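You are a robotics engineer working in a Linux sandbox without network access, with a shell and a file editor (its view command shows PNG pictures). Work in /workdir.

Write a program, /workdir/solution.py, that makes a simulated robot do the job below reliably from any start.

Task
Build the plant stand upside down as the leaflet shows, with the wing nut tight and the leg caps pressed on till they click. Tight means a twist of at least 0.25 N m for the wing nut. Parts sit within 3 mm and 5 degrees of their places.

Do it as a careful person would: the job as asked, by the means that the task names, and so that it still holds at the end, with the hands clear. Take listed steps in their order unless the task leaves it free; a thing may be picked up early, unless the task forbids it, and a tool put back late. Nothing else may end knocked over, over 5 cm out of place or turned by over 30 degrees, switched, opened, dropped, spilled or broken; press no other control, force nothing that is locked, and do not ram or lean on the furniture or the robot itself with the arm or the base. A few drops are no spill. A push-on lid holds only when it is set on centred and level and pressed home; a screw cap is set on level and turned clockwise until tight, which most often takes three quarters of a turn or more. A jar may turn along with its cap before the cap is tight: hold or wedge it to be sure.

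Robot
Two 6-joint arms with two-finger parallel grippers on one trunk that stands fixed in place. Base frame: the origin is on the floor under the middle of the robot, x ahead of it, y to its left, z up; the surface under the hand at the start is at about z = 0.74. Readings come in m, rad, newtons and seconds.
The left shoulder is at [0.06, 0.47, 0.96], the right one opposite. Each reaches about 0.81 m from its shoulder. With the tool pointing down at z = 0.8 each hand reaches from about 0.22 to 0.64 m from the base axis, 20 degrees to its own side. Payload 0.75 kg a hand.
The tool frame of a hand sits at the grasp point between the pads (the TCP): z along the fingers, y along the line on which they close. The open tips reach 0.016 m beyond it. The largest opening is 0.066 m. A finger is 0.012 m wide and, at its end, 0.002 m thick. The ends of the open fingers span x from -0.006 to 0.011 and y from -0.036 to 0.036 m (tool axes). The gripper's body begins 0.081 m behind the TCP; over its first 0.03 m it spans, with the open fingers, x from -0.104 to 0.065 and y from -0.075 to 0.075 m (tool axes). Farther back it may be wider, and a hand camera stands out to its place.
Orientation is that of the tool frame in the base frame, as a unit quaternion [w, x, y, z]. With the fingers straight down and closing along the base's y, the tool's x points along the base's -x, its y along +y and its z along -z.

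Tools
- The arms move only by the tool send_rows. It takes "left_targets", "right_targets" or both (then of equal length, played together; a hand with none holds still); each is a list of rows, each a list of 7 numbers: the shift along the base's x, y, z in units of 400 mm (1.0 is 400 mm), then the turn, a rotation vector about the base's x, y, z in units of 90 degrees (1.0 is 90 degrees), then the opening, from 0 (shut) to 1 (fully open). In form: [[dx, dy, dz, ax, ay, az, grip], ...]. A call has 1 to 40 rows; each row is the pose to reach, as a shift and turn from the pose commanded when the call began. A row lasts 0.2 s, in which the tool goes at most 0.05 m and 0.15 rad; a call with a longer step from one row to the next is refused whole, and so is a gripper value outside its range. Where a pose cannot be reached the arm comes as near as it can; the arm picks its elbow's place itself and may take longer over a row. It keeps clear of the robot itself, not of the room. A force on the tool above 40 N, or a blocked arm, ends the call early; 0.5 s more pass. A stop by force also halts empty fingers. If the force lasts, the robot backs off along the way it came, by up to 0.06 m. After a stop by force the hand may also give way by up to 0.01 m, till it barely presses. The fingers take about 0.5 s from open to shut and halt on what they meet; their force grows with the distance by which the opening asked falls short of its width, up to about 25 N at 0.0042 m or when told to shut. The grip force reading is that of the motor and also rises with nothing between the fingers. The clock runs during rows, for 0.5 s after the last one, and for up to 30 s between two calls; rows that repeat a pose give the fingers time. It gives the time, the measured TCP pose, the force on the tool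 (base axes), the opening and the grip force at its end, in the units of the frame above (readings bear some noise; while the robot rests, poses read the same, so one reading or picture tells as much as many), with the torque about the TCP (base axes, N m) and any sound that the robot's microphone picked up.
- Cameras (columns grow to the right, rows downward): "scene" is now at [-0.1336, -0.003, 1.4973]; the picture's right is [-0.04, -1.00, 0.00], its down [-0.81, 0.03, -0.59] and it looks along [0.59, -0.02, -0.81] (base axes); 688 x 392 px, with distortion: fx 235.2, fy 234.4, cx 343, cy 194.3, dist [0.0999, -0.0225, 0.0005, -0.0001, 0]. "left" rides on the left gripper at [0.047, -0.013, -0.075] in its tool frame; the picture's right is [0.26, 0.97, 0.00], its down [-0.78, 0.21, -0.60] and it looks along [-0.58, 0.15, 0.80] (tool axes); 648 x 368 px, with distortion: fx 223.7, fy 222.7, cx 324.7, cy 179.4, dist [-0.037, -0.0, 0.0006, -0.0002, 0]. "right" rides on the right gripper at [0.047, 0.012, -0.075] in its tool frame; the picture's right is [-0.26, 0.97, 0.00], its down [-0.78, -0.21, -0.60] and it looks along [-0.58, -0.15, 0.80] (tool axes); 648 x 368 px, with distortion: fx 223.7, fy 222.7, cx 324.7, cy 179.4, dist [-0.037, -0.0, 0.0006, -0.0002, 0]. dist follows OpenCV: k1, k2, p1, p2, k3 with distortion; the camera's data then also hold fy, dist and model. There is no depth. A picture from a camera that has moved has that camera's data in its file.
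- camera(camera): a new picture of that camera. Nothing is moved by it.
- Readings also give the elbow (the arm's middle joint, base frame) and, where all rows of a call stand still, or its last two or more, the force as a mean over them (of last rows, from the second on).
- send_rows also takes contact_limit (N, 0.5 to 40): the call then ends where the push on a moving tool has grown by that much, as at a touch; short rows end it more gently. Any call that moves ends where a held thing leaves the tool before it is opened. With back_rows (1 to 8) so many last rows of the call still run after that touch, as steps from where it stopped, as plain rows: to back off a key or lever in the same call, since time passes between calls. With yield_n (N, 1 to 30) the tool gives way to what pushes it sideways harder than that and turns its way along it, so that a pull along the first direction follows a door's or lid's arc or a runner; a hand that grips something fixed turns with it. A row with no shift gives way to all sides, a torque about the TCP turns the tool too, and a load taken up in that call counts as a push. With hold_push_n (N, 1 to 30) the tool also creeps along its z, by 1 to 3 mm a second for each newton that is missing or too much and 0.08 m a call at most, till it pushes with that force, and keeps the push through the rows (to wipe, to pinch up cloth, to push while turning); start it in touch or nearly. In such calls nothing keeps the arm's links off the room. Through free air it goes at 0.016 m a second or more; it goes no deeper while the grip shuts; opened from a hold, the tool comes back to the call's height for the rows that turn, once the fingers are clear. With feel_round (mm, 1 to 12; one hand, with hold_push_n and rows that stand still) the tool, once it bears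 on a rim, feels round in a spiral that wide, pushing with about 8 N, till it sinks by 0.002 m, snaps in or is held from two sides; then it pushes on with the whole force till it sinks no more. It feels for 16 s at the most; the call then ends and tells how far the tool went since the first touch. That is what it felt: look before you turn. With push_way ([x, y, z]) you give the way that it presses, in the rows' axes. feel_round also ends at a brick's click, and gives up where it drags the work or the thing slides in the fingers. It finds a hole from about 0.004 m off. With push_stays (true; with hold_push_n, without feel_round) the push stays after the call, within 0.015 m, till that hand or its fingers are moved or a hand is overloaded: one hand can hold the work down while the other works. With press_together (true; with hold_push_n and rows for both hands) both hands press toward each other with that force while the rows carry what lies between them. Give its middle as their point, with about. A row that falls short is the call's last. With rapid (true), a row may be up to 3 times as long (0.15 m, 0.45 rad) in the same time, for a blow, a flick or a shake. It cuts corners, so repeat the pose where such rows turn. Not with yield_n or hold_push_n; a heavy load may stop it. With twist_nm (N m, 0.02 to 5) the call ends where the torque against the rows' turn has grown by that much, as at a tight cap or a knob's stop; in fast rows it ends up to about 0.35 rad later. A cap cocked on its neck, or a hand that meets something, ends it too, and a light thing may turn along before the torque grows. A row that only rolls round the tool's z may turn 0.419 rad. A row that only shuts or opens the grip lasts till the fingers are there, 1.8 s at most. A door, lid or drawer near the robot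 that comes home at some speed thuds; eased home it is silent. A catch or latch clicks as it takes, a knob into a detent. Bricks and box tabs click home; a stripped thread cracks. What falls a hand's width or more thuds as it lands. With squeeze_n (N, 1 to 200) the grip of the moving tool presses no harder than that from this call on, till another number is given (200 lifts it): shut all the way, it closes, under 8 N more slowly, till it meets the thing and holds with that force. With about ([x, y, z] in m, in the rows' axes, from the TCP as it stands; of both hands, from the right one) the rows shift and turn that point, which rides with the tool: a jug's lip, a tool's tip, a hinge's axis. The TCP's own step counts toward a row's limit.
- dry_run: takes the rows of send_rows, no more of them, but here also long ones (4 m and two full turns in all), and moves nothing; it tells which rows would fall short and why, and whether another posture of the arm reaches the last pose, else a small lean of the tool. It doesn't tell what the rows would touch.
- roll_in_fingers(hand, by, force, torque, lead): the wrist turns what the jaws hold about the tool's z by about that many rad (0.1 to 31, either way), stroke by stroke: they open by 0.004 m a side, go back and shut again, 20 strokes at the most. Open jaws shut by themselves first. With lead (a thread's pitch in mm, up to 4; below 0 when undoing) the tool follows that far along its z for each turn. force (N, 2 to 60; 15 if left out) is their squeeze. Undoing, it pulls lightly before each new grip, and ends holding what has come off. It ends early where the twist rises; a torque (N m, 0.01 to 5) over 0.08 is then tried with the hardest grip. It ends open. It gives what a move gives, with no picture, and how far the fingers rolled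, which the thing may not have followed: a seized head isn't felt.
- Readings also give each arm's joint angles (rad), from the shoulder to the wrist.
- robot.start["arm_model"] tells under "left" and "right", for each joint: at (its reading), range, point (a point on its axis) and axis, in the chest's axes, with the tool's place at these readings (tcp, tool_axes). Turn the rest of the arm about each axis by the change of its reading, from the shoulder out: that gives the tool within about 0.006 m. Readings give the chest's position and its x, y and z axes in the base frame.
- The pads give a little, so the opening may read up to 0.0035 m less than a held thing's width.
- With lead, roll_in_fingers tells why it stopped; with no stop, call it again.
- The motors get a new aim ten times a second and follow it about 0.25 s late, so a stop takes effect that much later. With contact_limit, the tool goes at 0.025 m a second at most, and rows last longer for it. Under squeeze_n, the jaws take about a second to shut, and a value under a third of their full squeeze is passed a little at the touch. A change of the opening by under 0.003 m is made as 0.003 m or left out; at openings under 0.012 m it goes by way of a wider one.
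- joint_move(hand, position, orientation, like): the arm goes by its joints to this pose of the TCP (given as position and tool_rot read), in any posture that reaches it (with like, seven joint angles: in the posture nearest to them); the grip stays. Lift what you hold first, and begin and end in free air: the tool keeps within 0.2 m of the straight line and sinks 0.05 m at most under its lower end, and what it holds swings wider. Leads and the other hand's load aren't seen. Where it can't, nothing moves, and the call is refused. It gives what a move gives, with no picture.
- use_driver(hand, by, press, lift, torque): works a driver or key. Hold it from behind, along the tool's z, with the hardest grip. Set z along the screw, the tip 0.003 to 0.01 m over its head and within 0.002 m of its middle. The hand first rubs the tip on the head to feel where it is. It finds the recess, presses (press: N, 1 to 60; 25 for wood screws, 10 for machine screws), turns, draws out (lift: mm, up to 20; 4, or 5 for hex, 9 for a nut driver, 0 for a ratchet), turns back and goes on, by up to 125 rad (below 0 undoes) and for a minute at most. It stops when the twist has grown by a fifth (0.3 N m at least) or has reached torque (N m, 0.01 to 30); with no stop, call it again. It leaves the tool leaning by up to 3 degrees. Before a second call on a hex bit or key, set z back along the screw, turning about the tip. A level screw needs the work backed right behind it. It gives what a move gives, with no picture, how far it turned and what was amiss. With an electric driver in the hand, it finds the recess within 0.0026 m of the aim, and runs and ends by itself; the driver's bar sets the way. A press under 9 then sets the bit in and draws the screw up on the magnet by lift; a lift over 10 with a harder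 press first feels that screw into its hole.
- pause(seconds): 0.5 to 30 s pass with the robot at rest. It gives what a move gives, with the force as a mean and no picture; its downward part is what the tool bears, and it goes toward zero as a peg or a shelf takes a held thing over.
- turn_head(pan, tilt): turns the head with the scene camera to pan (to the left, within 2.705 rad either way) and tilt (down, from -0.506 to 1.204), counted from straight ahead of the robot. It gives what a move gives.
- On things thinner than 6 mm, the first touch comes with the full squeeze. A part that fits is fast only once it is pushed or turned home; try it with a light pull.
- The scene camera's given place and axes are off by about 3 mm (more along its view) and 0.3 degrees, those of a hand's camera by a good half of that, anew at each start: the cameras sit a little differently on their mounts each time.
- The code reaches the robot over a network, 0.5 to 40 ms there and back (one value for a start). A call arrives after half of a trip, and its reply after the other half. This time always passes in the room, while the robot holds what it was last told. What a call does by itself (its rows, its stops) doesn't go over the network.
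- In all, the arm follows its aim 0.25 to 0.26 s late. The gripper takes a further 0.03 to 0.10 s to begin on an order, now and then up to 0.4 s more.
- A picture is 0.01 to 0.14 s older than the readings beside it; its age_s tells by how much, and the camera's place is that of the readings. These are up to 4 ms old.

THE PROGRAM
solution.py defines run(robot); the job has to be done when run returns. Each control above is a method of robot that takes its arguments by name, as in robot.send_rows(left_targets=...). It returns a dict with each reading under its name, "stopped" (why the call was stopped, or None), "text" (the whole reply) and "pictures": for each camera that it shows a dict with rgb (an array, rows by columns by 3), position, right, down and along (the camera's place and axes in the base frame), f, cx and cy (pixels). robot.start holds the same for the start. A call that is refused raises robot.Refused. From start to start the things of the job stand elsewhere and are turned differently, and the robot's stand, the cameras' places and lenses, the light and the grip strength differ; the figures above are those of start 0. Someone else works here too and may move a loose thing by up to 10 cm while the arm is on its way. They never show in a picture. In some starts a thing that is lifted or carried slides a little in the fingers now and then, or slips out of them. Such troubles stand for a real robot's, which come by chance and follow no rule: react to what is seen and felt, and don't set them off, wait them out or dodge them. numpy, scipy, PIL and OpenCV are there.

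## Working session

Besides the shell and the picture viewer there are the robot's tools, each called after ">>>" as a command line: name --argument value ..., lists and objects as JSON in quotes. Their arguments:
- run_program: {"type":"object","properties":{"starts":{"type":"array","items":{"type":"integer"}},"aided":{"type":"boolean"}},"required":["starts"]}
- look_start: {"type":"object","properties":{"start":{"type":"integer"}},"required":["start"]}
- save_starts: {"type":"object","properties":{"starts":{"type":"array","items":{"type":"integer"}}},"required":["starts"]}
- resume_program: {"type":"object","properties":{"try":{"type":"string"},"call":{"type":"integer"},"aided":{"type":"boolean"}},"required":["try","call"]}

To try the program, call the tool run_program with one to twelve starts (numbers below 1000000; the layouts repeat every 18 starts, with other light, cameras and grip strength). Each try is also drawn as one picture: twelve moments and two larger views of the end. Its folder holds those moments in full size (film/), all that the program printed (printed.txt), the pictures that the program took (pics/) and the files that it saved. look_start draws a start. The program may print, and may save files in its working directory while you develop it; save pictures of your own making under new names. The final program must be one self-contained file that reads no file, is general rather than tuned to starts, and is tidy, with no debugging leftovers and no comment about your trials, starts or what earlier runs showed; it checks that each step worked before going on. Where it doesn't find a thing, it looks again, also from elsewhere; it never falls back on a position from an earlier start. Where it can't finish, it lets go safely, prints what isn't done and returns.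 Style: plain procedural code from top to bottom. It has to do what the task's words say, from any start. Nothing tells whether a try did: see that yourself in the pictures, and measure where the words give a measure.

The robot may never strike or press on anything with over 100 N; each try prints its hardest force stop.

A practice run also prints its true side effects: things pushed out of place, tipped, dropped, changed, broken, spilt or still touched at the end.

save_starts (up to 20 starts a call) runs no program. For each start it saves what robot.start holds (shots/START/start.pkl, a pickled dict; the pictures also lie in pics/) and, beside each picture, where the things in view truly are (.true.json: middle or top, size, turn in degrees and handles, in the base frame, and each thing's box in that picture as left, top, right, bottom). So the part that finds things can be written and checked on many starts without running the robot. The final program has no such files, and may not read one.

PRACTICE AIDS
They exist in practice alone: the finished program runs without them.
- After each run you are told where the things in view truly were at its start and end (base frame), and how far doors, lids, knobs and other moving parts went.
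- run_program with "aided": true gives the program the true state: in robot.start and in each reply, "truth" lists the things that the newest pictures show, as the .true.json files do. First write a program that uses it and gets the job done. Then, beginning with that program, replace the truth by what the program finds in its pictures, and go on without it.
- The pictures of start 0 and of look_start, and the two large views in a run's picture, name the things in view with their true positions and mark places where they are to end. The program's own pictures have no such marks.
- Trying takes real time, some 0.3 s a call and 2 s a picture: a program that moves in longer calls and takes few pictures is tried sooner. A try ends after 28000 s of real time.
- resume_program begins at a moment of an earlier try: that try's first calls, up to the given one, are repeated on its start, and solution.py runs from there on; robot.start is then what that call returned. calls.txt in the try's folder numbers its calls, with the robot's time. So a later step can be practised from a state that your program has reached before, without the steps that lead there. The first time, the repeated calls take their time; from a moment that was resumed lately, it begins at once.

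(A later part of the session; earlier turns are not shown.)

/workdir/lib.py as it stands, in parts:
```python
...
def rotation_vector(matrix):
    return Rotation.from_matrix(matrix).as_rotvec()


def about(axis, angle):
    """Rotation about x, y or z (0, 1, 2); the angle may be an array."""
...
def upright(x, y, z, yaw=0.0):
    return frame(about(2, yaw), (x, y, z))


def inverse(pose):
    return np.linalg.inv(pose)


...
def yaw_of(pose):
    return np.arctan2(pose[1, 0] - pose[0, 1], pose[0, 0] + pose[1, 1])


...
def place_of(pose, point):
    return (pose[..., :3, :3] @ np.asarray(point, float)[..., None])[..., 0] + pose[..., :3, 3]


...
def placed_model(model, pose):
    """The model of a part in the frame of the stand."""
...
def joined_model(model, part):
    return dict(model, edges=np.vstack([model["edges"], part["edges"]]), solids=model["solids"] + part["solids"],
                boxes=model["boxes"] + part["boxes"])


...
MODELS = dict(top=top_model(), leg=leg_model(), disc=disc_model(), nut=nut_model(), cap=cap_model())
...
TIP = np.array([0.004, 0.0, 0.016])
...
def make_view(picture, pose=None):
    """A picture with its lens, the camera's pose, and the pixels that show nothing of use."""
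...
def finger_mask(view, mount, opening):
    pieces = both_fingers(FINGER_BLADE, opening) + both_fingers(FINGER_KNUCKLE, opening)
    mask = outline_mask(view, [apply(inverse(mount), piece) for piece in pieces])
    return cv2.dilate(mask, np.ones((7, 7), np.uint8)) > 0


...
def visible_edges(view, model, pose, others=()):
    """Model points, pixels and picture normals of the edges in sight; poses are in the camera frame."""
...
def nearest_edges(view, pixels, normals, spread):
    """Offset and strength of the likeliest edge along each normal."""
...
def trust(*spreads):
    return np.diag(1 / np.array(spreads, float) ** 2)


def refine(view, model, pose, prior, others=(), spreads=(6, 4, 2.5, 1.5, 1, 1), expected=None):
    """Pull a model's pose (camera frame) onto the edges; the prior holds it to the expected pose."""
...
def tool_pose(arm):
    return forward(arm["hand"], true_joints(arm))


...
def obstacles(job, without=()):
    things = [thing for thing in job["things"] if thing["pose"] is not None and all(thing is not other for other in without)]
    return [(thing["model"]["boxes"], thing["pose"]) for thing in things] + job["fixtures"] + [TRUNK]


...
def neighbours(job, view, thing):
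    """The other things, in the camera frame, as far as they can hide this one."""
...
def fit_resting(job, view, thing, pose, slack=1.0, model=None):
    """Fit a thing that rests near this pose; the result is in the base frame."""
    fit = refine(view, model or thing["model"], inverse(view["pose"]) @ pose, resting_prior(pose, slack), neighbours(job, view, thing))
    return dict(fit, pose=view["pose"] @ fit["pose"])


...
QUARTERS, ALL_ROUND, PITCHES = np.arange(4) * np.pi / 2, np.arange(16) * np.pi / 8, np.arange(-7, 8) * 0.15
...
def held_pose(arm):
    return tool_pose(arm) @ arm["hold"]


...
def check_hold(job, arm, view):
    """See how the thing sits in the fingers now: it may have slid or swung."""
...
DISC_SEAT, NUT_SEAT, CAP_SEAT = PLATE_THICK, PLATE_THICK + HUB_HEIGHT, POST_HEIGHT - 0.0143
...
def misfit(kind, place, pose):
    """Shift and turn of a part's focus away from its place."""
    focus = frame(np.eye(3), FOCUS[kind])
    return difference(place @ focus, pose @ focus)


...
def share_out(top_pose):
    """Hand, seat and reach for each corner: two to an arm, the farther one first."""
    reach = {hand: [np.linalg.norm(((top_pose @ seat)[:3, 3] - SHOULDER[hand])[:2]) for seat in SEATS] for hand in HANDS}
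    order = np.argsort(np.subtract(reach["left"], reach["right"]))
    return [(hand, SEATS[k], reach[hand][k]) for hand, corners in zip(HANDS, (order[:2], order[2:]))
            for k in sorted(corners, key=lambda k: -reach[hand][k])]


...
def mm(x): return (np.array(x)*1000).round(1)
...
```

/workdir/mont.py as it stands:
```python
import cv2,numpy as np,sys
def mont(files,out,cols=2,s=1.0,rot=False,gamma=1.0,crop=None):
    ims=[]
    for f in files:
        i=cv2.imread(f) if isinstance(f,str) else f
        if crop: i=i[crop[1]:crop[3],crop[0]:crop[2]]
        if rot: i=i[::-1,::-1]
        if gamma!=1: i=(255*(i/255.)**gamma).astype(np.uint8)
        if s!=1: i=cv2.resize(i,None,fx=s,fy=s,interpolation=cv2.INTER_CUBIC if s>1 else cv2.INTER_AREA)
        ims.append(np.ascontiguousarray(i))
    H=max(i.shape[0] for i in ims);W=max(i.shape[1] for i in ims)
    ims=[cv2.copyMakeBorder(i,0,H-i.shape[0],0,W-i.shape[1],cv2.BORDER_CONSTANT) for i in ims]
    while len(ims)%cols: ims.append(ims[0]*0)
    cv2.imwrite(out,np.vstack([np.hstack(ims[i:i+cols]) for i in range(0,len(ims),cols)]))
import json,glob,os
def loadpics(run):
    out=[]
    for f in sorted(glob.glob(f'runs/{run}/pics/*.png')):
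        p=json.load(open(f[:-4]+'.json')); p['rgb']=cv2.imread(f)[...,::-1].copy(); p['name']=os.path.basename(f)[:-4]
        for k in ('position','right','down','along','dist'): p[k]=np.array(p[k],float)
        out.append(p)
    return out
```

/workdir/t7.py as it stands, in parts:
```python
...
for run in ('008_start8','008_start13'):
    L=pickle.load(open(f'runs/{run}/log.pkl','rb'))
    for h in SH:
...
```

```bash
cd /workdir && grep -n "" runs/019_start52/printed.txt | sed -n 1,215p | cut -c1-260
```

```text
1:mount 1.0
2:mount 0.9
3:== get_bearings call 3 t 0
4:  found top [0.381 0.037 0.76 ] 4 tilt 0.0 305 0.86
5:  found leg [0.397 0.32  0.74 ] -75 tilt 0.0 230 0.84
6:  found leg [0.557 0.414 0.74 ] -86 tilt 0.0 260 0.93
7:  found leg [ 0.516 -0.235  0.74 ] 1 tilt 0.0 237 0.85
8:  found leg [ 0.598 -0.355  0.74 ] 86 tilt 0.0 191 0.82
9:  found disc [0.395 0.442 0.74 ] 0 tilt 0.0 145 0.91
10:  calib 233 0.93 2.6 [-3.9 -1.3  2.9 51.5  6.7  6.8]
11:  calib 312 0.88 2.5 [-5.8 -2.7  5.7 50.8 10.5 -0.1]
12:  calib 252 0.87 2.6 [-7.  -5.   6.5 52.8 11.8 -1.6]
13:  calib 270 0.88 2.7 [-7.1 -2.8  2.8 53.7 13.7 -0.9]
14:  calib 292 0.87 2.6 [-7.2 -4.4  5.2 52.  12.7 -1.5]
15:  calib 278 0.9 1.8 [ -0.6  -1.2  -2.   35.2 -23.1  83.4]
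16:  calib 286 0.87 2.0 [ -5.7  -7.5   7.5  40.7 -22.4  68.9]
17:  calib 274 0.96 2.1 [ -4.5  -6.6   6.6  41.3 -21.3  73.4]
18:  calib 334 0.97 2.1 [ -4.4  -6.5   5.7  41.9 -20.   74.4]
19:  calib 294 0.96 2.0 [ -3.2  -3.    1.8  40.5 -18.9  80. ]
20:  found cap [ 0.367 -0.468  0.74 ] -24 tilt 0.0 89 0.89
21:  found nut [0.303 0.3   0.74 ] 48 tilt 0.0 116 0.84
22:  found cap [ 0.46  -0.344  0.74 ] -23 tilt 0.0 92 0.9
23:SETBACK the cap is not to be seen call 53
24:== get_bearings call 53 t 12
25:  found cap [ 0.219 -0.214  0.74 ] 31 tilt 0.0 41 0.72
26:  found cap [ 0.266 -0.191  0.74 ] -9 tilt 0.0 84 0.84
27:== place_top call 72 t 17
28:site [ 0.37 -0.01] 0.555 now 0.595 []
29: took left top [0.381 0.038 0.76 ] lean 0.0 op 0.009 [-0.1  0.1 -1.1] call 80
30:  slid 1 0.9 steps 3 lag [ -6.3 -10.6   0.4  -5.5  -9.6   2.5] [-0.1  2.1 -1.1]
31:  hold top 78 0.96 [ -2.8   2.9   2.6  -5.3  -0.8 -14.8]
32:== share_caps call 88 t 17
33: relocate right cap to [0.307 0.006 0.76 ]
34: took right cap [ 0.267 -0.19   0.74 ] lean 0.0 op 0.0223 [ 0.2 -0.7  1.1] call 96
35: relocate right cap to [ 0.354 -0.064  0.76 ]
36:  see cap 24 0.38 [ -11.2  -11.3   -1.    -5.7    0.6 -526.7]
37:SETBACK the cap is not where it was call 108
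38:== share_caps call 108 t 19
39:  found cap [ 0.599 -0.402  0.74 ] -4 tilt 0.0 47 0.76
40: relocate right cap to [ 0.354 -0.064  0.76 ]
41: took right cap [ 0.46  -0.343  0.74 ] lean 0.0 op 0.0223 [0.5 0.1 1.2] call 123
42: relocate left cap to [0.316 0.204 0.74 ]
43: took left cap [0.309 0.006 0.76 ] lean 0.01 op 0.0223 [-1.   1.6 -0.8] call 144
44: relocate left cap to [0.484 0.204 0.74 ]
45: took left cap [ 0.356 -0.064  0.76 ] lean 0.15 op 0.0223 [-0.8  0.2  0.4] call 160
46:== fit_leg call 170 t 22
47: took left leg [0.392 0.318 0.74 ] lean 0.15 op 0.0158 [0.5 0.4 0.4] call 176
48: bring left leg cost 1.59 torque 8.5 r 0.548
49:  aligned 2 [ 0.1 -0.1 -0.9 -9.1 -8.7  0.8] call 187
50:  sink 0:12.7 0:11.5 3:7.0
51:  in [ 0.4 -0.7  7.2 -6.3 -2.7 -0.4]
52:  sink 0:3.0 0:2.3 3:2.7 6:1.8
53: confirm leg 236 0.95 [-0.5  0.8  1.7  0.7  4.2  0.3] call 199
54:== fit_leg call 199 t 23
55: took left leg [0.549 0.412 0.74 ] lean 0.0 op 0.0158 [-0.6  0.3 -0.1] call 206
56: bring left leg cost 0.77 torque 6.9 r 0.436
57:  aligned 2 [ 0.4  0.6 -0.   0.1 -4.   3.6] call 220
58:  sink 0:12.9 0:10.0 0:7.4
59:  in [ 0.6  0.5  7.1 -0.5 -2.3  0. ]
60:  sink 0:4.2 0:1.4 0:0.1
61: confirm leg 219 0.94 [-0.   0.6  0.1 -4.7 -9.2  3.3] call 231
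62:== fit_leg call 231 t 24
63: took right leg [ 0.515 -0.233  0.74 ] lean 0.15 op 0.0158 [0.3 0.5 0.7] call 238
64: bring right leg cost 1.76 torque 8.7 r 0.557
65:  hold leg 163 0.87 [ 0.5  0.2 -1.8 16.2 21.1  5.4]
66:  aligned 6 [-0.5 -0.   0.2 11.5 12.9 -1.5] call 272
67:  sink 0:15.7 3:9.3 0:7.7 0:6.0
68:  in [ 0.7 -0.1  5.8  7.7  2.5  4.6]
69:  sink 0:1.6 0:0.0
70: confirm leg 203 0.81 [-0.3 -0.1  0.4 -4.2  1.1  0.6] call 283
71:== fit_leg call 283 t 24
72: took right leg [ 0.599 -0.35   0.74 ] lean 0.45 op 0.0158 [ 0.8 -0.3 -0.5] call 290
73: bring right leg cost 1.19 torque 7.4 r 0.424
74:  hold leg 115 0.98 [   1.   -17.9   -1.2 -168.1   -6.    11.2]
75:  hold leg 113 0.83 [  -1.3  -14.1    0.1 -130.9   11.    -7.9]
76:  hold leg 154 0.91 [  -0.2  -13.6    0.9 -132.7    5.8    2. ]
77:  hold leg 143 0.74 [   2.   -14.5   -5.1 -158.2  -19.5  -11.3]
78:  hold leg 162 0.8 [  0.4  -6.6  -0.1 -61.1  -4.5   3.2]
79:  aligned 6 [ 0.2  0.2  0.   1.2 -0.5 -1.9] call 328
80:  sink 0:11.8 0:10.0 0:9.7 3:9.7 6:9.5
81:  hold leg 181 0.87 [  1.4  -3.8   1.1 -26.8 -11.1   0.2]
82:  in [  0.7  -2.2   9.9 -18.1 -12.5   2.2]
83:  aligned 2 [-0.1  0.2 -0.7 -4.9  2.1 -2.2] call 345
84:  sink 0:10.7 0:10.7 3:6.3
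85:  in [ 0.5 -0.1  6.5 -7.2 -4.4  2.1]
86:  sink 0:3.5 0:-0.0
87: confirm leg 261 0.96 [-0.9 -0.4  0.1 -3.1  3.9  3.9] call 355
88:== fit_disc call 355 t 27
89: took left disc [0.393 0.441 0.74 ] lean 0.0 op 0.0288 [-0.2 -0.  -0.3] call 363
90: bring left disc cost 0.4 torque 5.9 r 0.568
91:  hold disc 101 0.9 [-0.4 -0.1 -5.  -2.2  4.1  1.1]
92:  aligned 1 [-0.6  0.  -2.3  1.1  2.8  0. ] call 372
93:  sink 0:24.5 0:22.2 0:18.2
94:  in [-0.1 -0.4 18.3 -4.6  5.3 -0. ]
95:  sink 0:17.8 3:15.0 0:12.0 0:9.6 0:5.1 0:2.0 0:0.0
96: confirm disc 117 0.88 [    0.7     0.1     0.      1.     -4.6 -1287.7] call 387
97:== fit_nut call 387 t 30
98: took left nut [0.303 0.3   0.74 ] lean 0.0 op 0.0186 [-0.1 -0.3 -0.1] call 393
99:  hold nut 84 0.86 [-0.7 -0.4  2.1 -6.2  1.3 -7.7]
100: bring left nut cost 0.6 torque 5.7 r 0.564
101:  hold nut 78 0.8 [ 0.1  0.  -0.4 -5.  -0.1 30.2]
102:  aligned 1 [ 0.2  0.2 -0.6  0.2  2.3 -0. ] call 402
103:  sink 0:14.7 3:10.0
104:  in [-0.1  0.2  9.7 -1.   0.1  0. ]
105:  pull 1.2 op 0.0158
106:SETBACK the nut is not to be seen on the stud call 412
107:== fit_nut call 412 t 31
108:  nut 133 0.9 [-0.5  0.2  9.4] q5 -0.66 op 0.018 2.90/0.02/15.8 
109:  nut 114 0.87 [-0.3  0.3  7.1] q5 -0.61 op 0.018 2.90/0.06/17.7 
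110:  nut 115 0.86 [-0.4  0.4  6.5] q5 -0.24 op 0.0186 2.90/0.06/16.4 
111:  nut 108 0.84 [-0.2  0.4  5.6] q5 -0.61 op 0.018 2.90/0.05/17.7 
112:  nut 118 0.9 [-0.4  0.3  5. ] q5 -0.26 op 0.0189 2.89/0.05/18.6 
113:  nut 116 0.89 [-0.5  0.3  4.2] q5 -0.31 op 0.0183 2.90/0.08/17.7 
114:  nut 116 0.9 [-0.3  0.3  3.4] q5 -0.3 op 0.0189 2.91/0.05/17.0 
115:  nut 102 0.8 [-0.4  0.3  2.5] q5 -0.54 op 0.0183 2.90/0.04/16.4 
116:  nut 110 0.81 [-0.2  0.3  1.7] q5 -0.65 op 0.018 
117:  nut 104 0.83 [-0.4  0.3  1.2] q5 -0.35 op 0.0288 2.61/0.17/28.8 2.67/0.15/28.8 2.79/0.17/28.8 
118:  nut 119 0.89 [-0.4  0.9  0.7] q5 -1.15 op 0.0177 -0.33/0.19/15.5 -0.27/0.16/15.2 -0.17/0.31/15.2 -0.12/0.33/15.5 -0.08/0.36/15.5 -0.04/0.39/15.5 -0.01/0.46/15.5 0.03/0.48/15.5 0.06/0.51/15.5 
119:  nut 110 0.87 [-0.1  0.2  0.2] == fit_cap call 634 t 35
120: took left cap [0.316 0.204 0.74 ] lean 0.0 op 0.0223 [ 0.2 -0.  -0.1] call 640
121: bring left cap cost 0.07 torque 5.4 r 0.548
122:  aligned 7 [ -0.5   1.1   3.2 -10.6  -7.6   2. ] call 677
123:  sink 0:18.4 0:14.6 0:13.3 0:13.7 3:14.1 6:13.2
124:  in [ 2.5 -0.9 10.8 -1.1  9.5  3. ]
125:SETBACK the cap cannot be lined up with its place call 723
126:== fit_cap call 723 t 37
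127: took left cap [0.399 0.176 0.74 ] lean 0.0 op 0.0223 [0.  0.3 1. ] call 736
128: bring left cap cost 0.07 torque 5.4 r 0.548
129:  aligned 2 [ 0.1  0.6  2.   5.8 -2.   2.4] call 747
130:  sink 0:19.5 3:13.7 0:13.4 3:13.1 6:13.0
131:  in [ 2.1 -0.4 10.7 -7.4 15.2 -1.9]
132:SETBACK the cap cannot be lined up with its place call 790
133:== fit_cap call 790 t 38
134: took left cap [0.399 0.177 0.74 ] lean 0.0 op 0.0223 [ 0.1 -0.9  0.4] call 803
135: bring left cap cost 0.07 torque 5.4 r 0.548
136:  aligned 1 [-0.1  0.   1.6  2.7 -4.8  1.4] call 812
137:  sink 0:15.5 0:14.0 0:16.0 3:13.8 0:13.9 3:13.7 6:13.5
138:  in [  2.2   0.5  10.8 -14.   14.2  -1.9]
139:SETBACK the cap cannot be lined up with its place call 850
140:== fit_cap call 850 t 39
141: took left cap [0.4   0.177 0.74 ] lean 0.0 op 0.0223 [ 0.2  0.1 -0.1] call 863
142: bring left cap cost 0.07 torque 5.4 r 0.548
143:SETBACK the cap cannot be lined up with its place call 903
144:== fit_cap call 903 t 40
145: took left cap [0.4   0.177 0.74 ] lean 0.0 op 0.0223 [-0.   0.9 -0.8] call 916
146: bring left cap cost 0.07 torque 5.4 r 0.548
147:  hold cap 57 0.97 [ 0.  -0.  -3.5 -1.2 -1.6  0.2]
148:SETBACK the cap cannot be lined up with its place call 958
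149:== fit_cap call 958 t 41
150: took left cap [0.401 0.175 0.74 ] lean 0.0 op 0.0223 [-0.4  0.6 -0.4] call 973
151: bring left cap cost 0.07 torque 5.4 r 0.548
152:SETBACK the cap cannot be lined up with its place call 1012
153:== fit_cap call 1012 t 42
154: took left cap [0.401 0.177 0.74 ] lean 0.0 op 0.0223 [-0.1 -0.4 -0.3] call 1025
155: bring left cap cost 0.07 torque 5.4 r 0.547
156:  aligned 5 [ 0.8 -0.3 -0.3  3.8  4.5  1. ] call 1049
157:  sink 0:12.7 0:12.5 3:12.5 6:12.4
158:  in [ 0.4 -0.  13.1 -9.  -3.8 -0.8]
159:SETBACK the cap cannot be lined up with its place call 1094
160:== fit_cap call 1094 t 44
161: took left cap [0.4   0.176 0.74 ] lean 0.0 op 0.0223 [-0.1  0.5 -0.4] call 1109
162: bring left cap cost 0.07 torque 5.4 r 0.548
163:  hold cap 53 0.96 [ 0.1 -0.  -2.1 -0.7 -3.1  1. ]
164:  aligned 4 [-0.2  0.5  1.9  0.3 -7.8  0.8] call 1134
165:  sink 0:19.3 3:15.8 0:13.8 0:13.8 3:13.8 6:13.7
166:  in [ 1.1 -1.7 11.4  7.9 14.7 -1.5]
167:SETBACK the cap cannot be lined up with its place call 1176
168:Stopped, because the cap cannot be lined up with its place. Not done: a cap, a cap, a cap, a cap.
169:== withdraw call 1176 t 45
```

View /workdir/runs/019_start52/film.png

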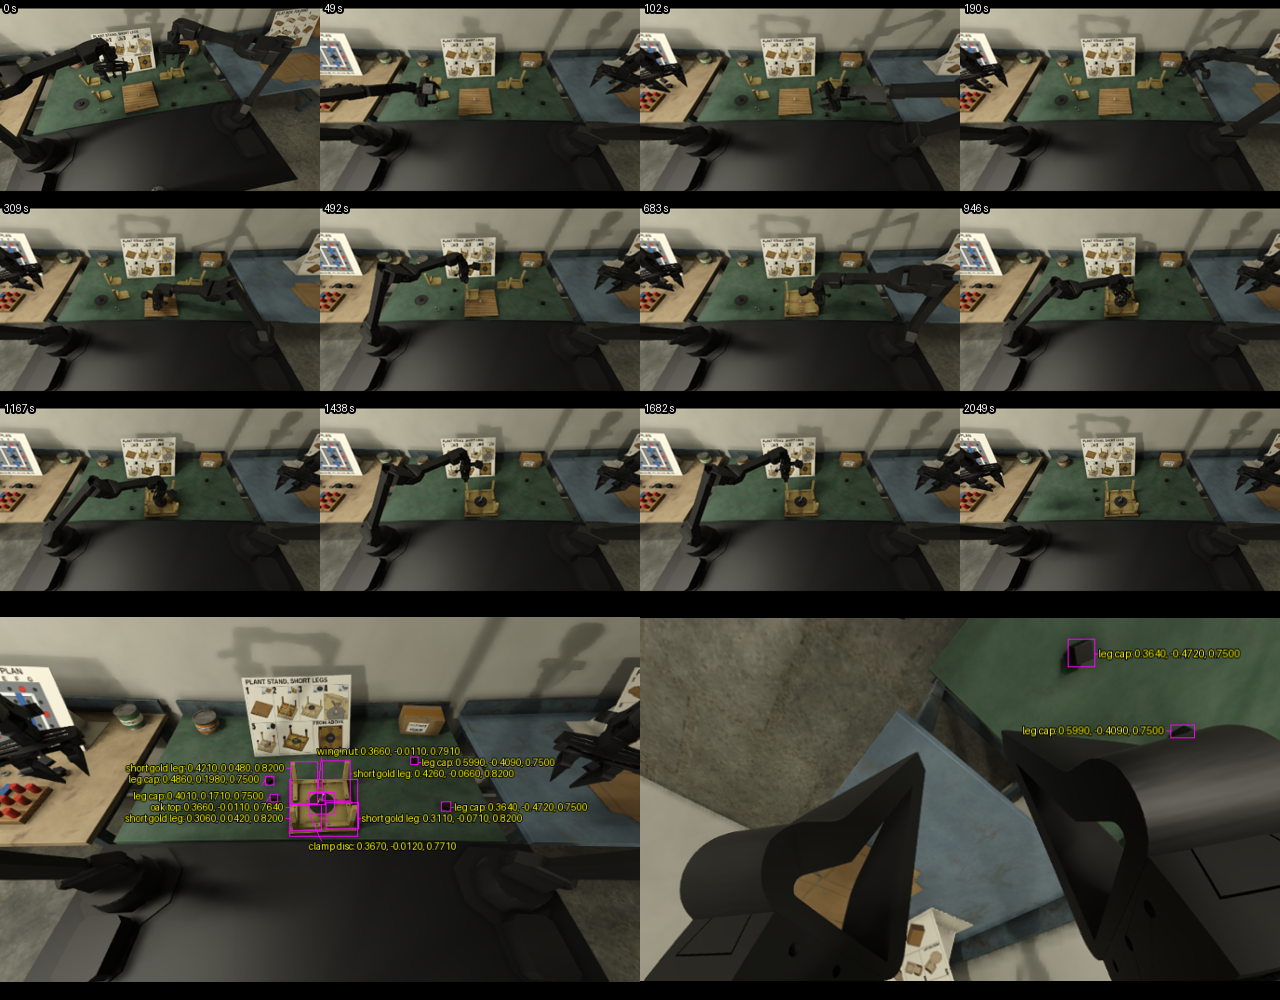

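```bash
cd /workdir && cat > off.py <<'EOF'
from lib import *
from mont import mont, loadpics
import glob, json
def load(run):
    run=glob.glob(f'runs/{run}*')[0]
    L=pickle.load(open(f'{run}/log.pkl','rb'))
    F=[f for f in sorted(glob.glob(f'{run}/pics/*.png'),key=lambda f:int(f.split('/')[-1].split('_')[0])) if not f.split('/')[-1].startswith('000_')]
    if len(F)!=len(L): print('count',len(F),len(L))
    for e,f in zip(L,F): e['file']=f
    return L
def at(L,call): return min(L,key=lambda e:abs(e['call']+1-call))
def restore(e):
    p=dict(e['picture']); p['rgb']=cv2.imread(e['file'])[...,::-1].copy()
    things=[dict(t,model=MODELS[t['kind']]) for t in e['things']]
    job=dict(things=things,fixtures=e['fixtures'],table=e['table'],built=e['built'],left=dict(load=None),right=dict(load=None),top=things[0])
    for kind,seat in e['built']: job['top']['model']=joined_model(job['top']['model'],placed_model(MODELS[kind],seat))
    if e['arm'] is None:
        v=make_view(p); v['rgb']=p['rgb']; return job,None,v
    arm=dict(e['arm']); job[arm['hand']]=arm
    if arm['load']: arm['load']=min([t for t in things if t['kind']==arm['load']['kind'] and t['pose'] is not None],key=lambda t:np.abs(t['pose']-arm['load']['pose']).sum())
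    v=make_view(p,tool_pose(arm)@arm['mount']); v['blind']=finger_mask(v,arm['mount'],arm['opening']); v['rgb']=p['rgb']; arm['lens']=make_view(p)
    return job,arm,v
def draw(v,items,s=2,gamma=0.7):
    im=cv2.resize((255*(v['rgb'][...,::-1]/255.)**gamma).astype(np.uint8),None,fx=s,fy=s,interpolation=cv2.INTER_CUBIC)
    for model,pose,others in items:
        P,uv,n=visible_edges(v,model,pose,others)
        if len(P)==0: continue
        o,st=nearest_edges(v,uv,n,1)
        for p,a,b in zip(uv,o,st):
            cv2.circle(im,(int((p[0]+.5)*s*16-8),int((p[1]+.5)*s*16-8)),14,(0,255,0) if abs(a)<1 and b>0.06 else (0,0,255),-1,cv2.LINE_AA,4)
    return im
def show(e,s=2,gamma=0.7,fit=True):
    """all known things as fitted"""
    job,arm,v=restore(e); back=inverse(v['pose']); items=[]
    for t in job['things']:
        if arm and arm['load'] is t:
            f=refine(v,t['model'],inverse(arm['mount'])@arm['hold'],trust(.003,.003,.003,.05,.05,.03))
            items.append((t['model'],f['pose'] if fit else inverse(arm['mount'])@arm['hold'],()))
        elif t['pose'] is not None:
            items.append((t['model'],back@(fit_resting(job,v,t,t['pose'])['pose'] if fit else t['pose']),neighbours(job,v,t)))
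    im=draw(v,items,s,gamma); cv2.putText(im,str(e['call']+1),(5,20),0,0.7,(0,255,255),2); return im
EOF
cat > a1.py <<'EOF'
from off import *
L=load('019_start52')
for e in L:
    if not 640<e['call']<760 or not e['arm']['load']: continue
    job,arm,v=restore(e); top=job['top']
    corner=[s for h,s,_ in share_out(top['pose'])][0]
    model=dict(top['model'],edges=placed_model(MODELS['leg'],corner)['edges'])
    h0=arm['hold']
    f=refine(v,MODELS['cap'],inverse(arm['mount'])@h0,trust(.003,.003,.003,.006,.006,.03)); arm['hold']=arm['mount']@f['pose']
    g=fit_resting(job,v,top,top['pose'],model=model); g2=fit_resting(job,v,top,top['pose'])
    seats=corner@upright(0,0,CAP_SEAT,QUARTERS)
    seat=min(seats,key=lambda s:abs(yaw_of(inverse(top['pose']@s)@held_pose(arm))))
    print(e['call']+1,f['count'],g['count'],round(g['share'],2),mm(arm['hold'][:3,3]),'err',mm(misfit('cap',g['pose']@seat,held_pose(arm))),'full',mm(misfit('cap',g2['pose']@seat,held_pose(arm))[:3]),'post',mm(place_of(g['pose'],seat[:3,3])),'tool',mm(held_pose(arm)[:3,3]))
mont([show(at(L,c)) for c in (677,684)],'v/a.png',1)
EOF
python a1.py
```

```text
642 51 70 0.93 [ 2.2  0.  24.9] err [-134.7  115.2 -112.7   -1.4   -4.6  182.8] full [-134.4  114.3 -113.3] post [457.4  96.2 868.1] tool [316.4 203.3 755.3]
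644 50 133 0.94 [ 2.2  0.1 25. ] err [ 1.1 -0.6 32.5  1.8 -5.9  1.4] full [ 1.  -0.2 31.5] post [457.8  96.6 867.3] tool [458.9  96.2 899.8]
649 50 126 0.99 [ 2.2  0.1 24.9] err [ 2.3 -2.9 15.4 21.4 15.8 -6.8] full [ 0.8  0.5 16.1] post [456.   99.2 869.3] tool [458.2  96.9 884.8]
657 50 114 0.86 [ 2.2  0.1 24.9] err [ 0.5  0.7 19.2 -0.2  0.2  1.3] full [-1.3  3.2 18.5] post [455.9  98.2 868.1] tool [456.   99.3 887.3]
662 50 121 0.92 [ 2.1  0.1 25. ] err [ 0.8 -1.7 18.7  4.  -4.5 -2.1] full [-0.9  1.8 17.9] post [456.1  99.  867.6] tool [456.8  97.9 886.4]
664 51 121 0.91 [ 2.1  0.1 25. ] err [ 1.3 -1.6 16.4  2.3  6.3 -2.9] full [-1.   2.4 17.1] post [455.4  99.7 869.4] tool [456.4  98.6 885.9]
666 50 122 0.88 [ 2.1  0.1 25. ] err [ -1.9   3.   22.1 -18.9 -22.3   6.6] full [-1.8  3.7 19.9] post [457.3  96.7 866.4] tool [455.3  99.8 888.5]
671 50 124 0.98 [ 2.1  0.1 24.9] err [ 1.9 -3.5 14.6 20.2 17.4 -3.2] full [ 0.1  0.5 15.2] post [455.6  99.8 869.3] tool [457.5  96.9 884. ]
677 50 117 0.89 [ 2.1  0.1 25. ] err [ -0.3   0.7  21.5 -10.6  -7.6   2. ] full [-1.5  3.3 20.3] post [456.5  98.3 867.4] tool [455.9  99.5 888.8]
684 50 124 0.94 [ 2.1  0.1 24.9] err [ 2.5 -0.9 10.8 -1.1  9.5  3. ] full [ 0.4  2.2 12. ] post [455.6  98.8 869.7] tool [457.9  98.3 880.6]
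685 50 125 0.94 [ 2.1  0.1 24.9] err [ 2.5 -0.8 10.8 -2.4  9.1  2.7] full [ 0.5  2.1 12. ] post [455.6  98.7 869.7] tool [457.9  98.3 880.6]
691 50 131 0.94 [ 2.1  0.1 24.9] err [ -2.4   2.4  20.4 -14.7 -22.8   5.9] full [-2.3  3.2 18.5] post [457.8  96.7 866.6] tool [455.3  99.2 887.1]
696 50 125 0.97 [ 2.1  0.1 24.9] err [ 1.7 -2.5 15.6 13.4 14.5 -8.9] full [ 0.5  0.3 16. ] post [456.5  98.6 869.1] tool [458.1  96.6 884.7]
701 49 118 0.95 [ 2.1  0.1 24.9] err [ 1.3 -1.7 19.  13.7  5.8  2.1] full [-0.8  2.4 18.4] post [455.4  99.7 868.1] tool [456.5  98.7 887.2]
704 51 115 0.85 [ 2.1  0.1 25. ] err [  1.4   0.8  17.3 -10.6   6.2   0.9] full [-1.3  3.4 17.8] post [454.9  98.5 869.2] tool [455.9  99.7 886.5]
707 50 133 0.93 [ 2.1  0.1 24.9] err [ -2.7   1.7  20.  -15.6 -25.3   7.1] full [-2.5  2.4 17.9] post [457.8  96.7 866.6] tool [455.   98.4 886.6]
712 49 124 0.97 [ 2.1  0.1 25. ] err [ 0.8 -2.  13.8 12.3 17.6 -5.8] full [-0.5  0.7 14.7] post [456.4  98.8 869.7] tool [457.1  97.1 883.6]
719 51 127 0.93 [ 2.1  0.1 24.9] err [ -1.5   2.3  25.2  -9.8 -15.5   3.5] full [-1.5  3.1 23.4] post [457.4  96.8 866.5] tool [455.8  99.2 891.7]
726 51 67 0.66 [ 2.2  0.1 26.1] err [ -35.7   79.4 -119.     0.5   32.7  -99. ] full [ -51.8   83.  -116.8] post [444.2 102.1 871.8] tool [400.5 176.3 752. ]
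738 51 89 0.92 [ 3.1  0.1 24.3] err [ -53.2   84.2 -111.9    1.3    9.9  -10. ] full [ -53.3   83.1 -112.9] post [456.4  95.8 868.5] tool [399.2 176.3 755.7]
740 51 123 0.94 [ 3.1  0.1 24.3] err [-0.8 -0.7 30.5  7.4 -1.1  0.4] full [-0.9 -0.3 29.8] post [457.5  96.9 867.4] tool [456.8  96.3 897.9]
744 50 122 0.98 [ 3.   0.1 24.4] err [ 1.9 -2.7 16.4 21.9 16.8 -3.2] full [ 0.4  0.6 16.9] post [456.   99.1 868.9] tool [457.8  96.9 885.4]
747 50 121 0.94 [ 3.1  0.2 24.3] err [ 0.3  0.1 20.3  5.8 -2.   2.4] full [-1.1  3.  19.4] post [456.4  98.5 867.6] tool [456.4  99.2 887.9]
753 50 119 0.92 [ 3.   0.2 24.4] err [ 2.1 -0.4 10.7 -7.4 15.2 -1.9] full [-0.9  2.3 12. ] post [454.9  98.4 869.6] tool [456.7  98.3 880.4]
754 50 119 0.92 [ 3.1  0.2 24.3] err [ 2.1 -0.2 10.9 -8.5 14.2  1. ] full [-0.9  2.4 12.1] post [454.9  98.2 869.5] tool [456.7  98.4 880.5]
760 50 130 0.93 [ 3.1  0.2 24.3] err [ -3.1   2.2  19.6  -8.5 -24.6   8.4] full [-3.3  3.3 18.2] post [457.7  97.3 867.3] tool [454.4  99.4 886.9]
```

View /workdir/v/a.png

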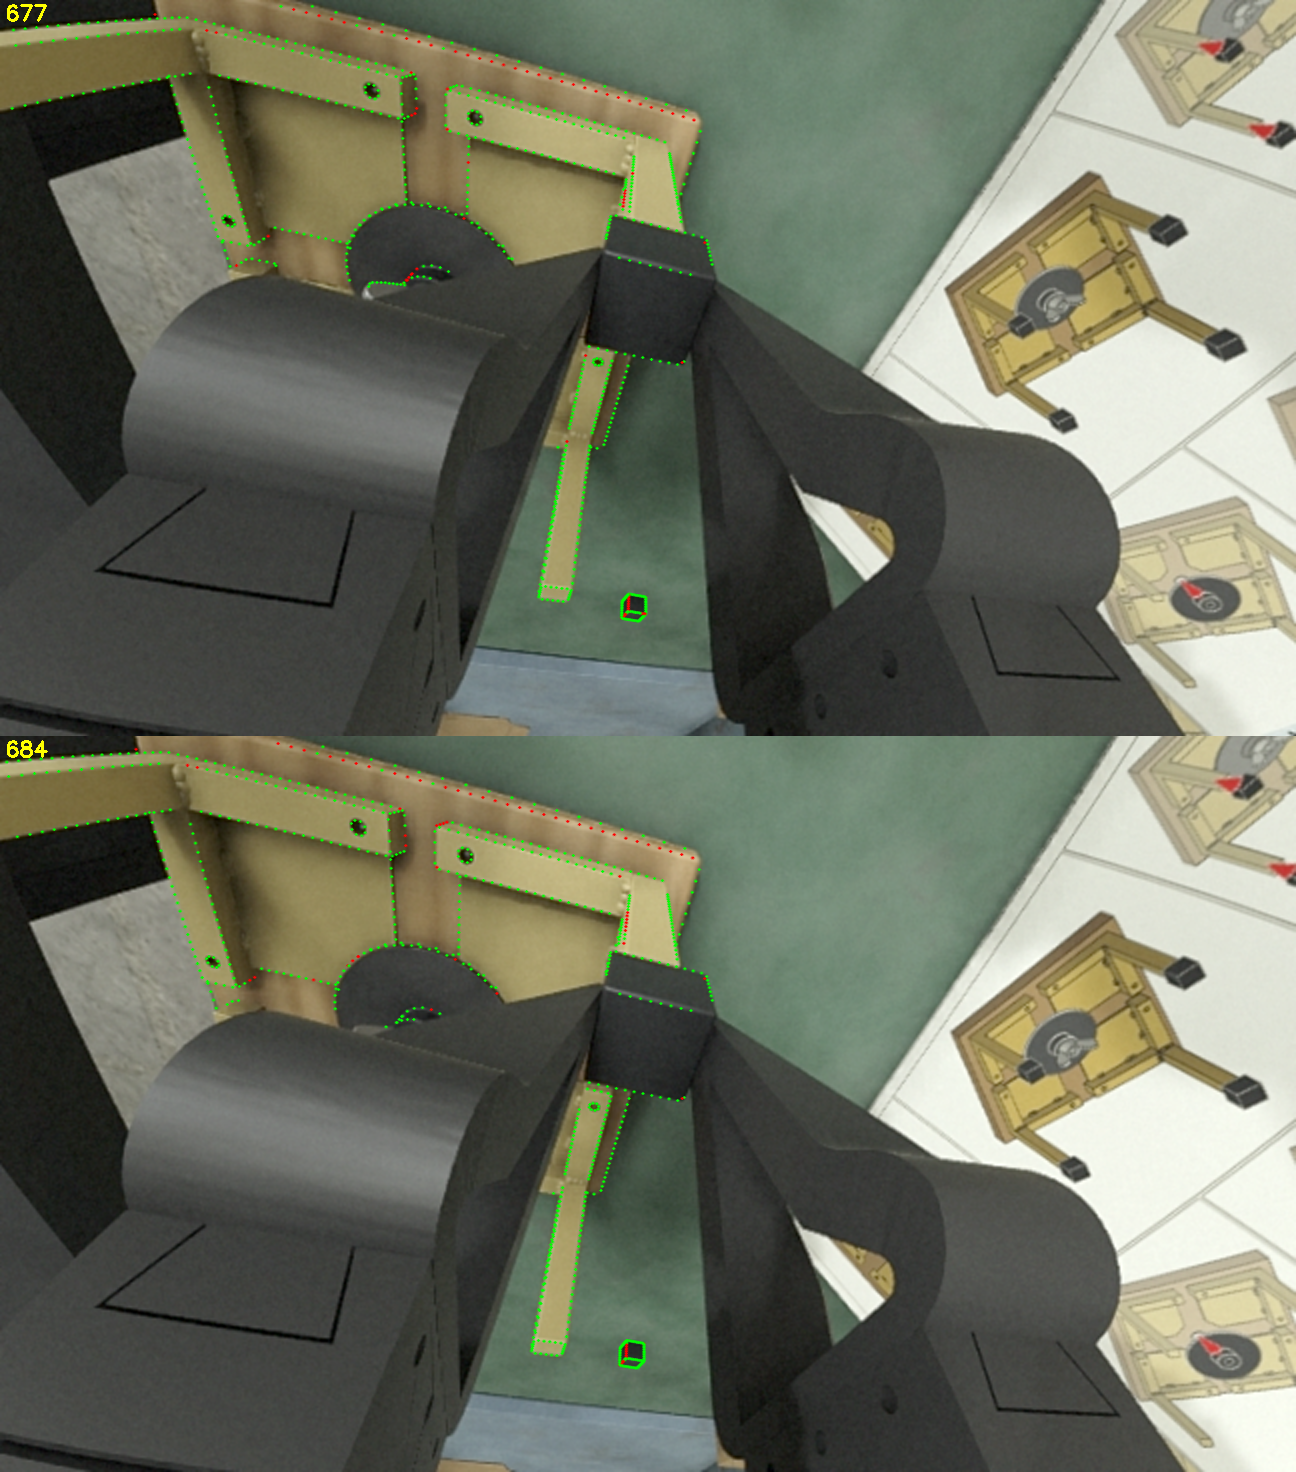

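```bash
cd /workdir && cat > a2.py <<'EOF'
from off import *
L=load('019_start52')
for e in L:
    if not 170<e['call']<360 or not e['arm']['load']: continue
    job,arm,v=restore(e); top=job['top']
    check_hold(job,arm,v); H=held_pose(arm)
    print(e['call']+1,arm['hand'],mm(place_of(inverse(arm['hold']),TIP)),'tilt',mm(rotation_vector(H[:3,:3]@about(2,-yaw_of(H)))),'lean',round(np.arccos(-tool_pose(arm)[2,2]),2),'z',mm(H[2,3]),arm['force'],arm['opening'])
mont([show(e,1) for e in L if 286<e['call']<345][:9],'v/a.png',3)
EOF
python a2.py | grep -v "  hold"
```

```text
178 left [-2.1  1.2 95.1] tilt [21.1 -2.6 -0. ] lean 0.15 z 758.2 [-1.8  0.5 -7.5] 0.0158
180 left [-1.2  0.6 95.9] tilt [ 4.2 11.5 -0. ] lean 0.14 z 790.4 [-4.8  3.1 -8.5] 0.0158
185 left [-1.4  0.7 95.8] tilt [3.7 3.8 0. ] lean 0.14 z 775.4 [ 1.9 -0.5 -6.6] 0.0158
187 left [-0.9  0.2 96.2] tilt [ 5.5  8.4 -0. ] lean 0.15 z 776.4 [-1.   1.9 -7.3] 0.0158
191 left [-0.8  0.3 96.2] tilt [ 1.3  4.3 -0. ] lean 0.15 z 768.2 [-1.4  0.9 -7.9] 0.0158
208 left [ 0.6 -1.1 98.8] tilt [-9.8  4.5  0. ] lean 0.0 z 755.4 [-1.  -0.2 -8.1] 0.0158
210 left [ 0.7 -1.4 99.2] tilt [ 3.4  3.3 -0. ] lean 0.01 z 787.7 [ 0.   0.1 -7.9] 0.0158
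215 left [ 0.7 -1.5 99.4] tilt [-2.  -0.6 -0. ] lean 0.02 z 777.9 [ 2.2 -3.5 -6.8] 0.0158
220 left [ 0.7 -1.5 99.4] tilt [-2.8 -1.   0. ] lean 0.02 z 777.3 [ 0.4 -1.7 -6.6] 0.0158
224 left [ 0.7 -1.6 99.5] tilt [-1.3 -0.6  0. ] lean 0.02 z 768.5 [ 1.1 -2.8 -7.1] 0.0158
240 right [ 1.8 -1.2 95.6] tilt [-16.8 -17.2  -0. ] lean 0.15 z 757.1 [-1.   0.5 -7.3] 0.0158
242 right [-0.7  0.1 97.5] tilt [-21.7  18.4   0. ] lean 0.13 z 787.1 [-2.8 -2.8 -7.9] 0.0158
247 right [-0.8  0.4 98.1] tilt [-10.   22.2   0. ] lean 0.15 z 774.7 [-1.2 -0.8 -7.8] 0.0158
252 right [-0.5  0.2 97.5] tilt [-14.6  19.6   0. ] lean 0.14 z 776.0 [ 0.  -0.3 -7.4] 0.0158
257 right [-0.5  0.2 97.5] tilt [-12.1  11.7   0. ] lean 0.14 z 775.7 [-0.9 -1.2 -7.7] 0.0158
262 right [-0.4  0.2 97.5] tilt [-7.  11.3  0. ] lean 0.15 z 775.5 [ 2.8  1.6 -7.7] 0.0158
267 right [-0.3  0.2 97.4] tilt [-9.1 11.4  0. ] lean 0.14 z 775.7 [ 0.9  2.  -7.3] 0.0158
272 right [-0.3  0.2 97.5] tilt [-14.1  12.2  -0. ] lean 0.14 z 776.1 [-2.8 -2.6 -8. ] 0.0158
277 right [-0.5  0.3 97.9] tilt [-5.1  7.8 -0. ] lean 0.15 z 765.3 [ 0.8  1.1 -7.4] 0.0158
292 right [  0.6  -4.5 100.1] tilt [  4.8 -10.5  -0. ] lean 0.46 z 758.6 [ 3.2  1.5 -6.7] 0.0158
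295 right [  0.3  -3.7 102.2] tilt [-166.3  -23.3   -0. ] lean 0.45 z 787.2 [ 2.4  5.  -6.5] 0.0158
299 right [  0.5  -3.  102.6] tilt [-138.6    1.9    0. ] lean 0.29 z 777.6 [ 0.1  1.2 -6.2] 0.0158
306 right [  0.1  -2.9 102.2] tilt [-143.3   -2.2   -0. ] lean 0.16 z 777.5 [ 1.3  2.8 -6.6] 0.0158
312 right [  0.1  -5.4 107.8] tilt [-155.3  -32.2   -0. ] lean 0.02 z 771.0 [ 2.6  2.3 -5.7] 0.0158
318 right [  0.2  -5.4 107.8] tilt [-60.1 -12.9  -0. ] lean 0.14 z 776.4 [ 2.1  3.2 -6.7] 0.0158
323 right [  0.2  -5.4 107.8] tilt [-3.9 -3.6 -0. ] lean 0.2 z 774.8 [-0.7 -0.7 -7.6] 0.0158
328 right [  0.2  -5.5 107.9] tilt [ 2.3 -6.1 -0. ] lean 0.21 z 775.6 [-0.6  0.4 -8.2] 0.0158
334 right [ -0.   -4.6 106.7] tilt [-17.1 -17.8  -0. ] lean 0.22 z 769.9 [-1.9 -1.3  0.6] 0.0158
335 right [ -0.   -4.6 106.7] tilt [-17.3 -17.8   0. ] lean 0.22 z 770.0 [-1.9 -1.3  0.6] 0.0158
342 right [  0.1  -5.  107.2] tilt [-19.5   3.7  -0. ] lean 0.23 z 775.4 [ 1.5  0.7 -6.2] 0.0158
345 right [  0.1  -5.1 107.3] tilt [-3.8 -2.6 -0. ] lean 0.25 z 775.2 [ 1.5  2.2 -7. ] 0.0158
349 right [  0.1  -4.8 107.1] tilt [-6.5 -9.7  0. ] lean 0.25 z 766.4 [-0.3  1.7 -7.8] 0.0158
```

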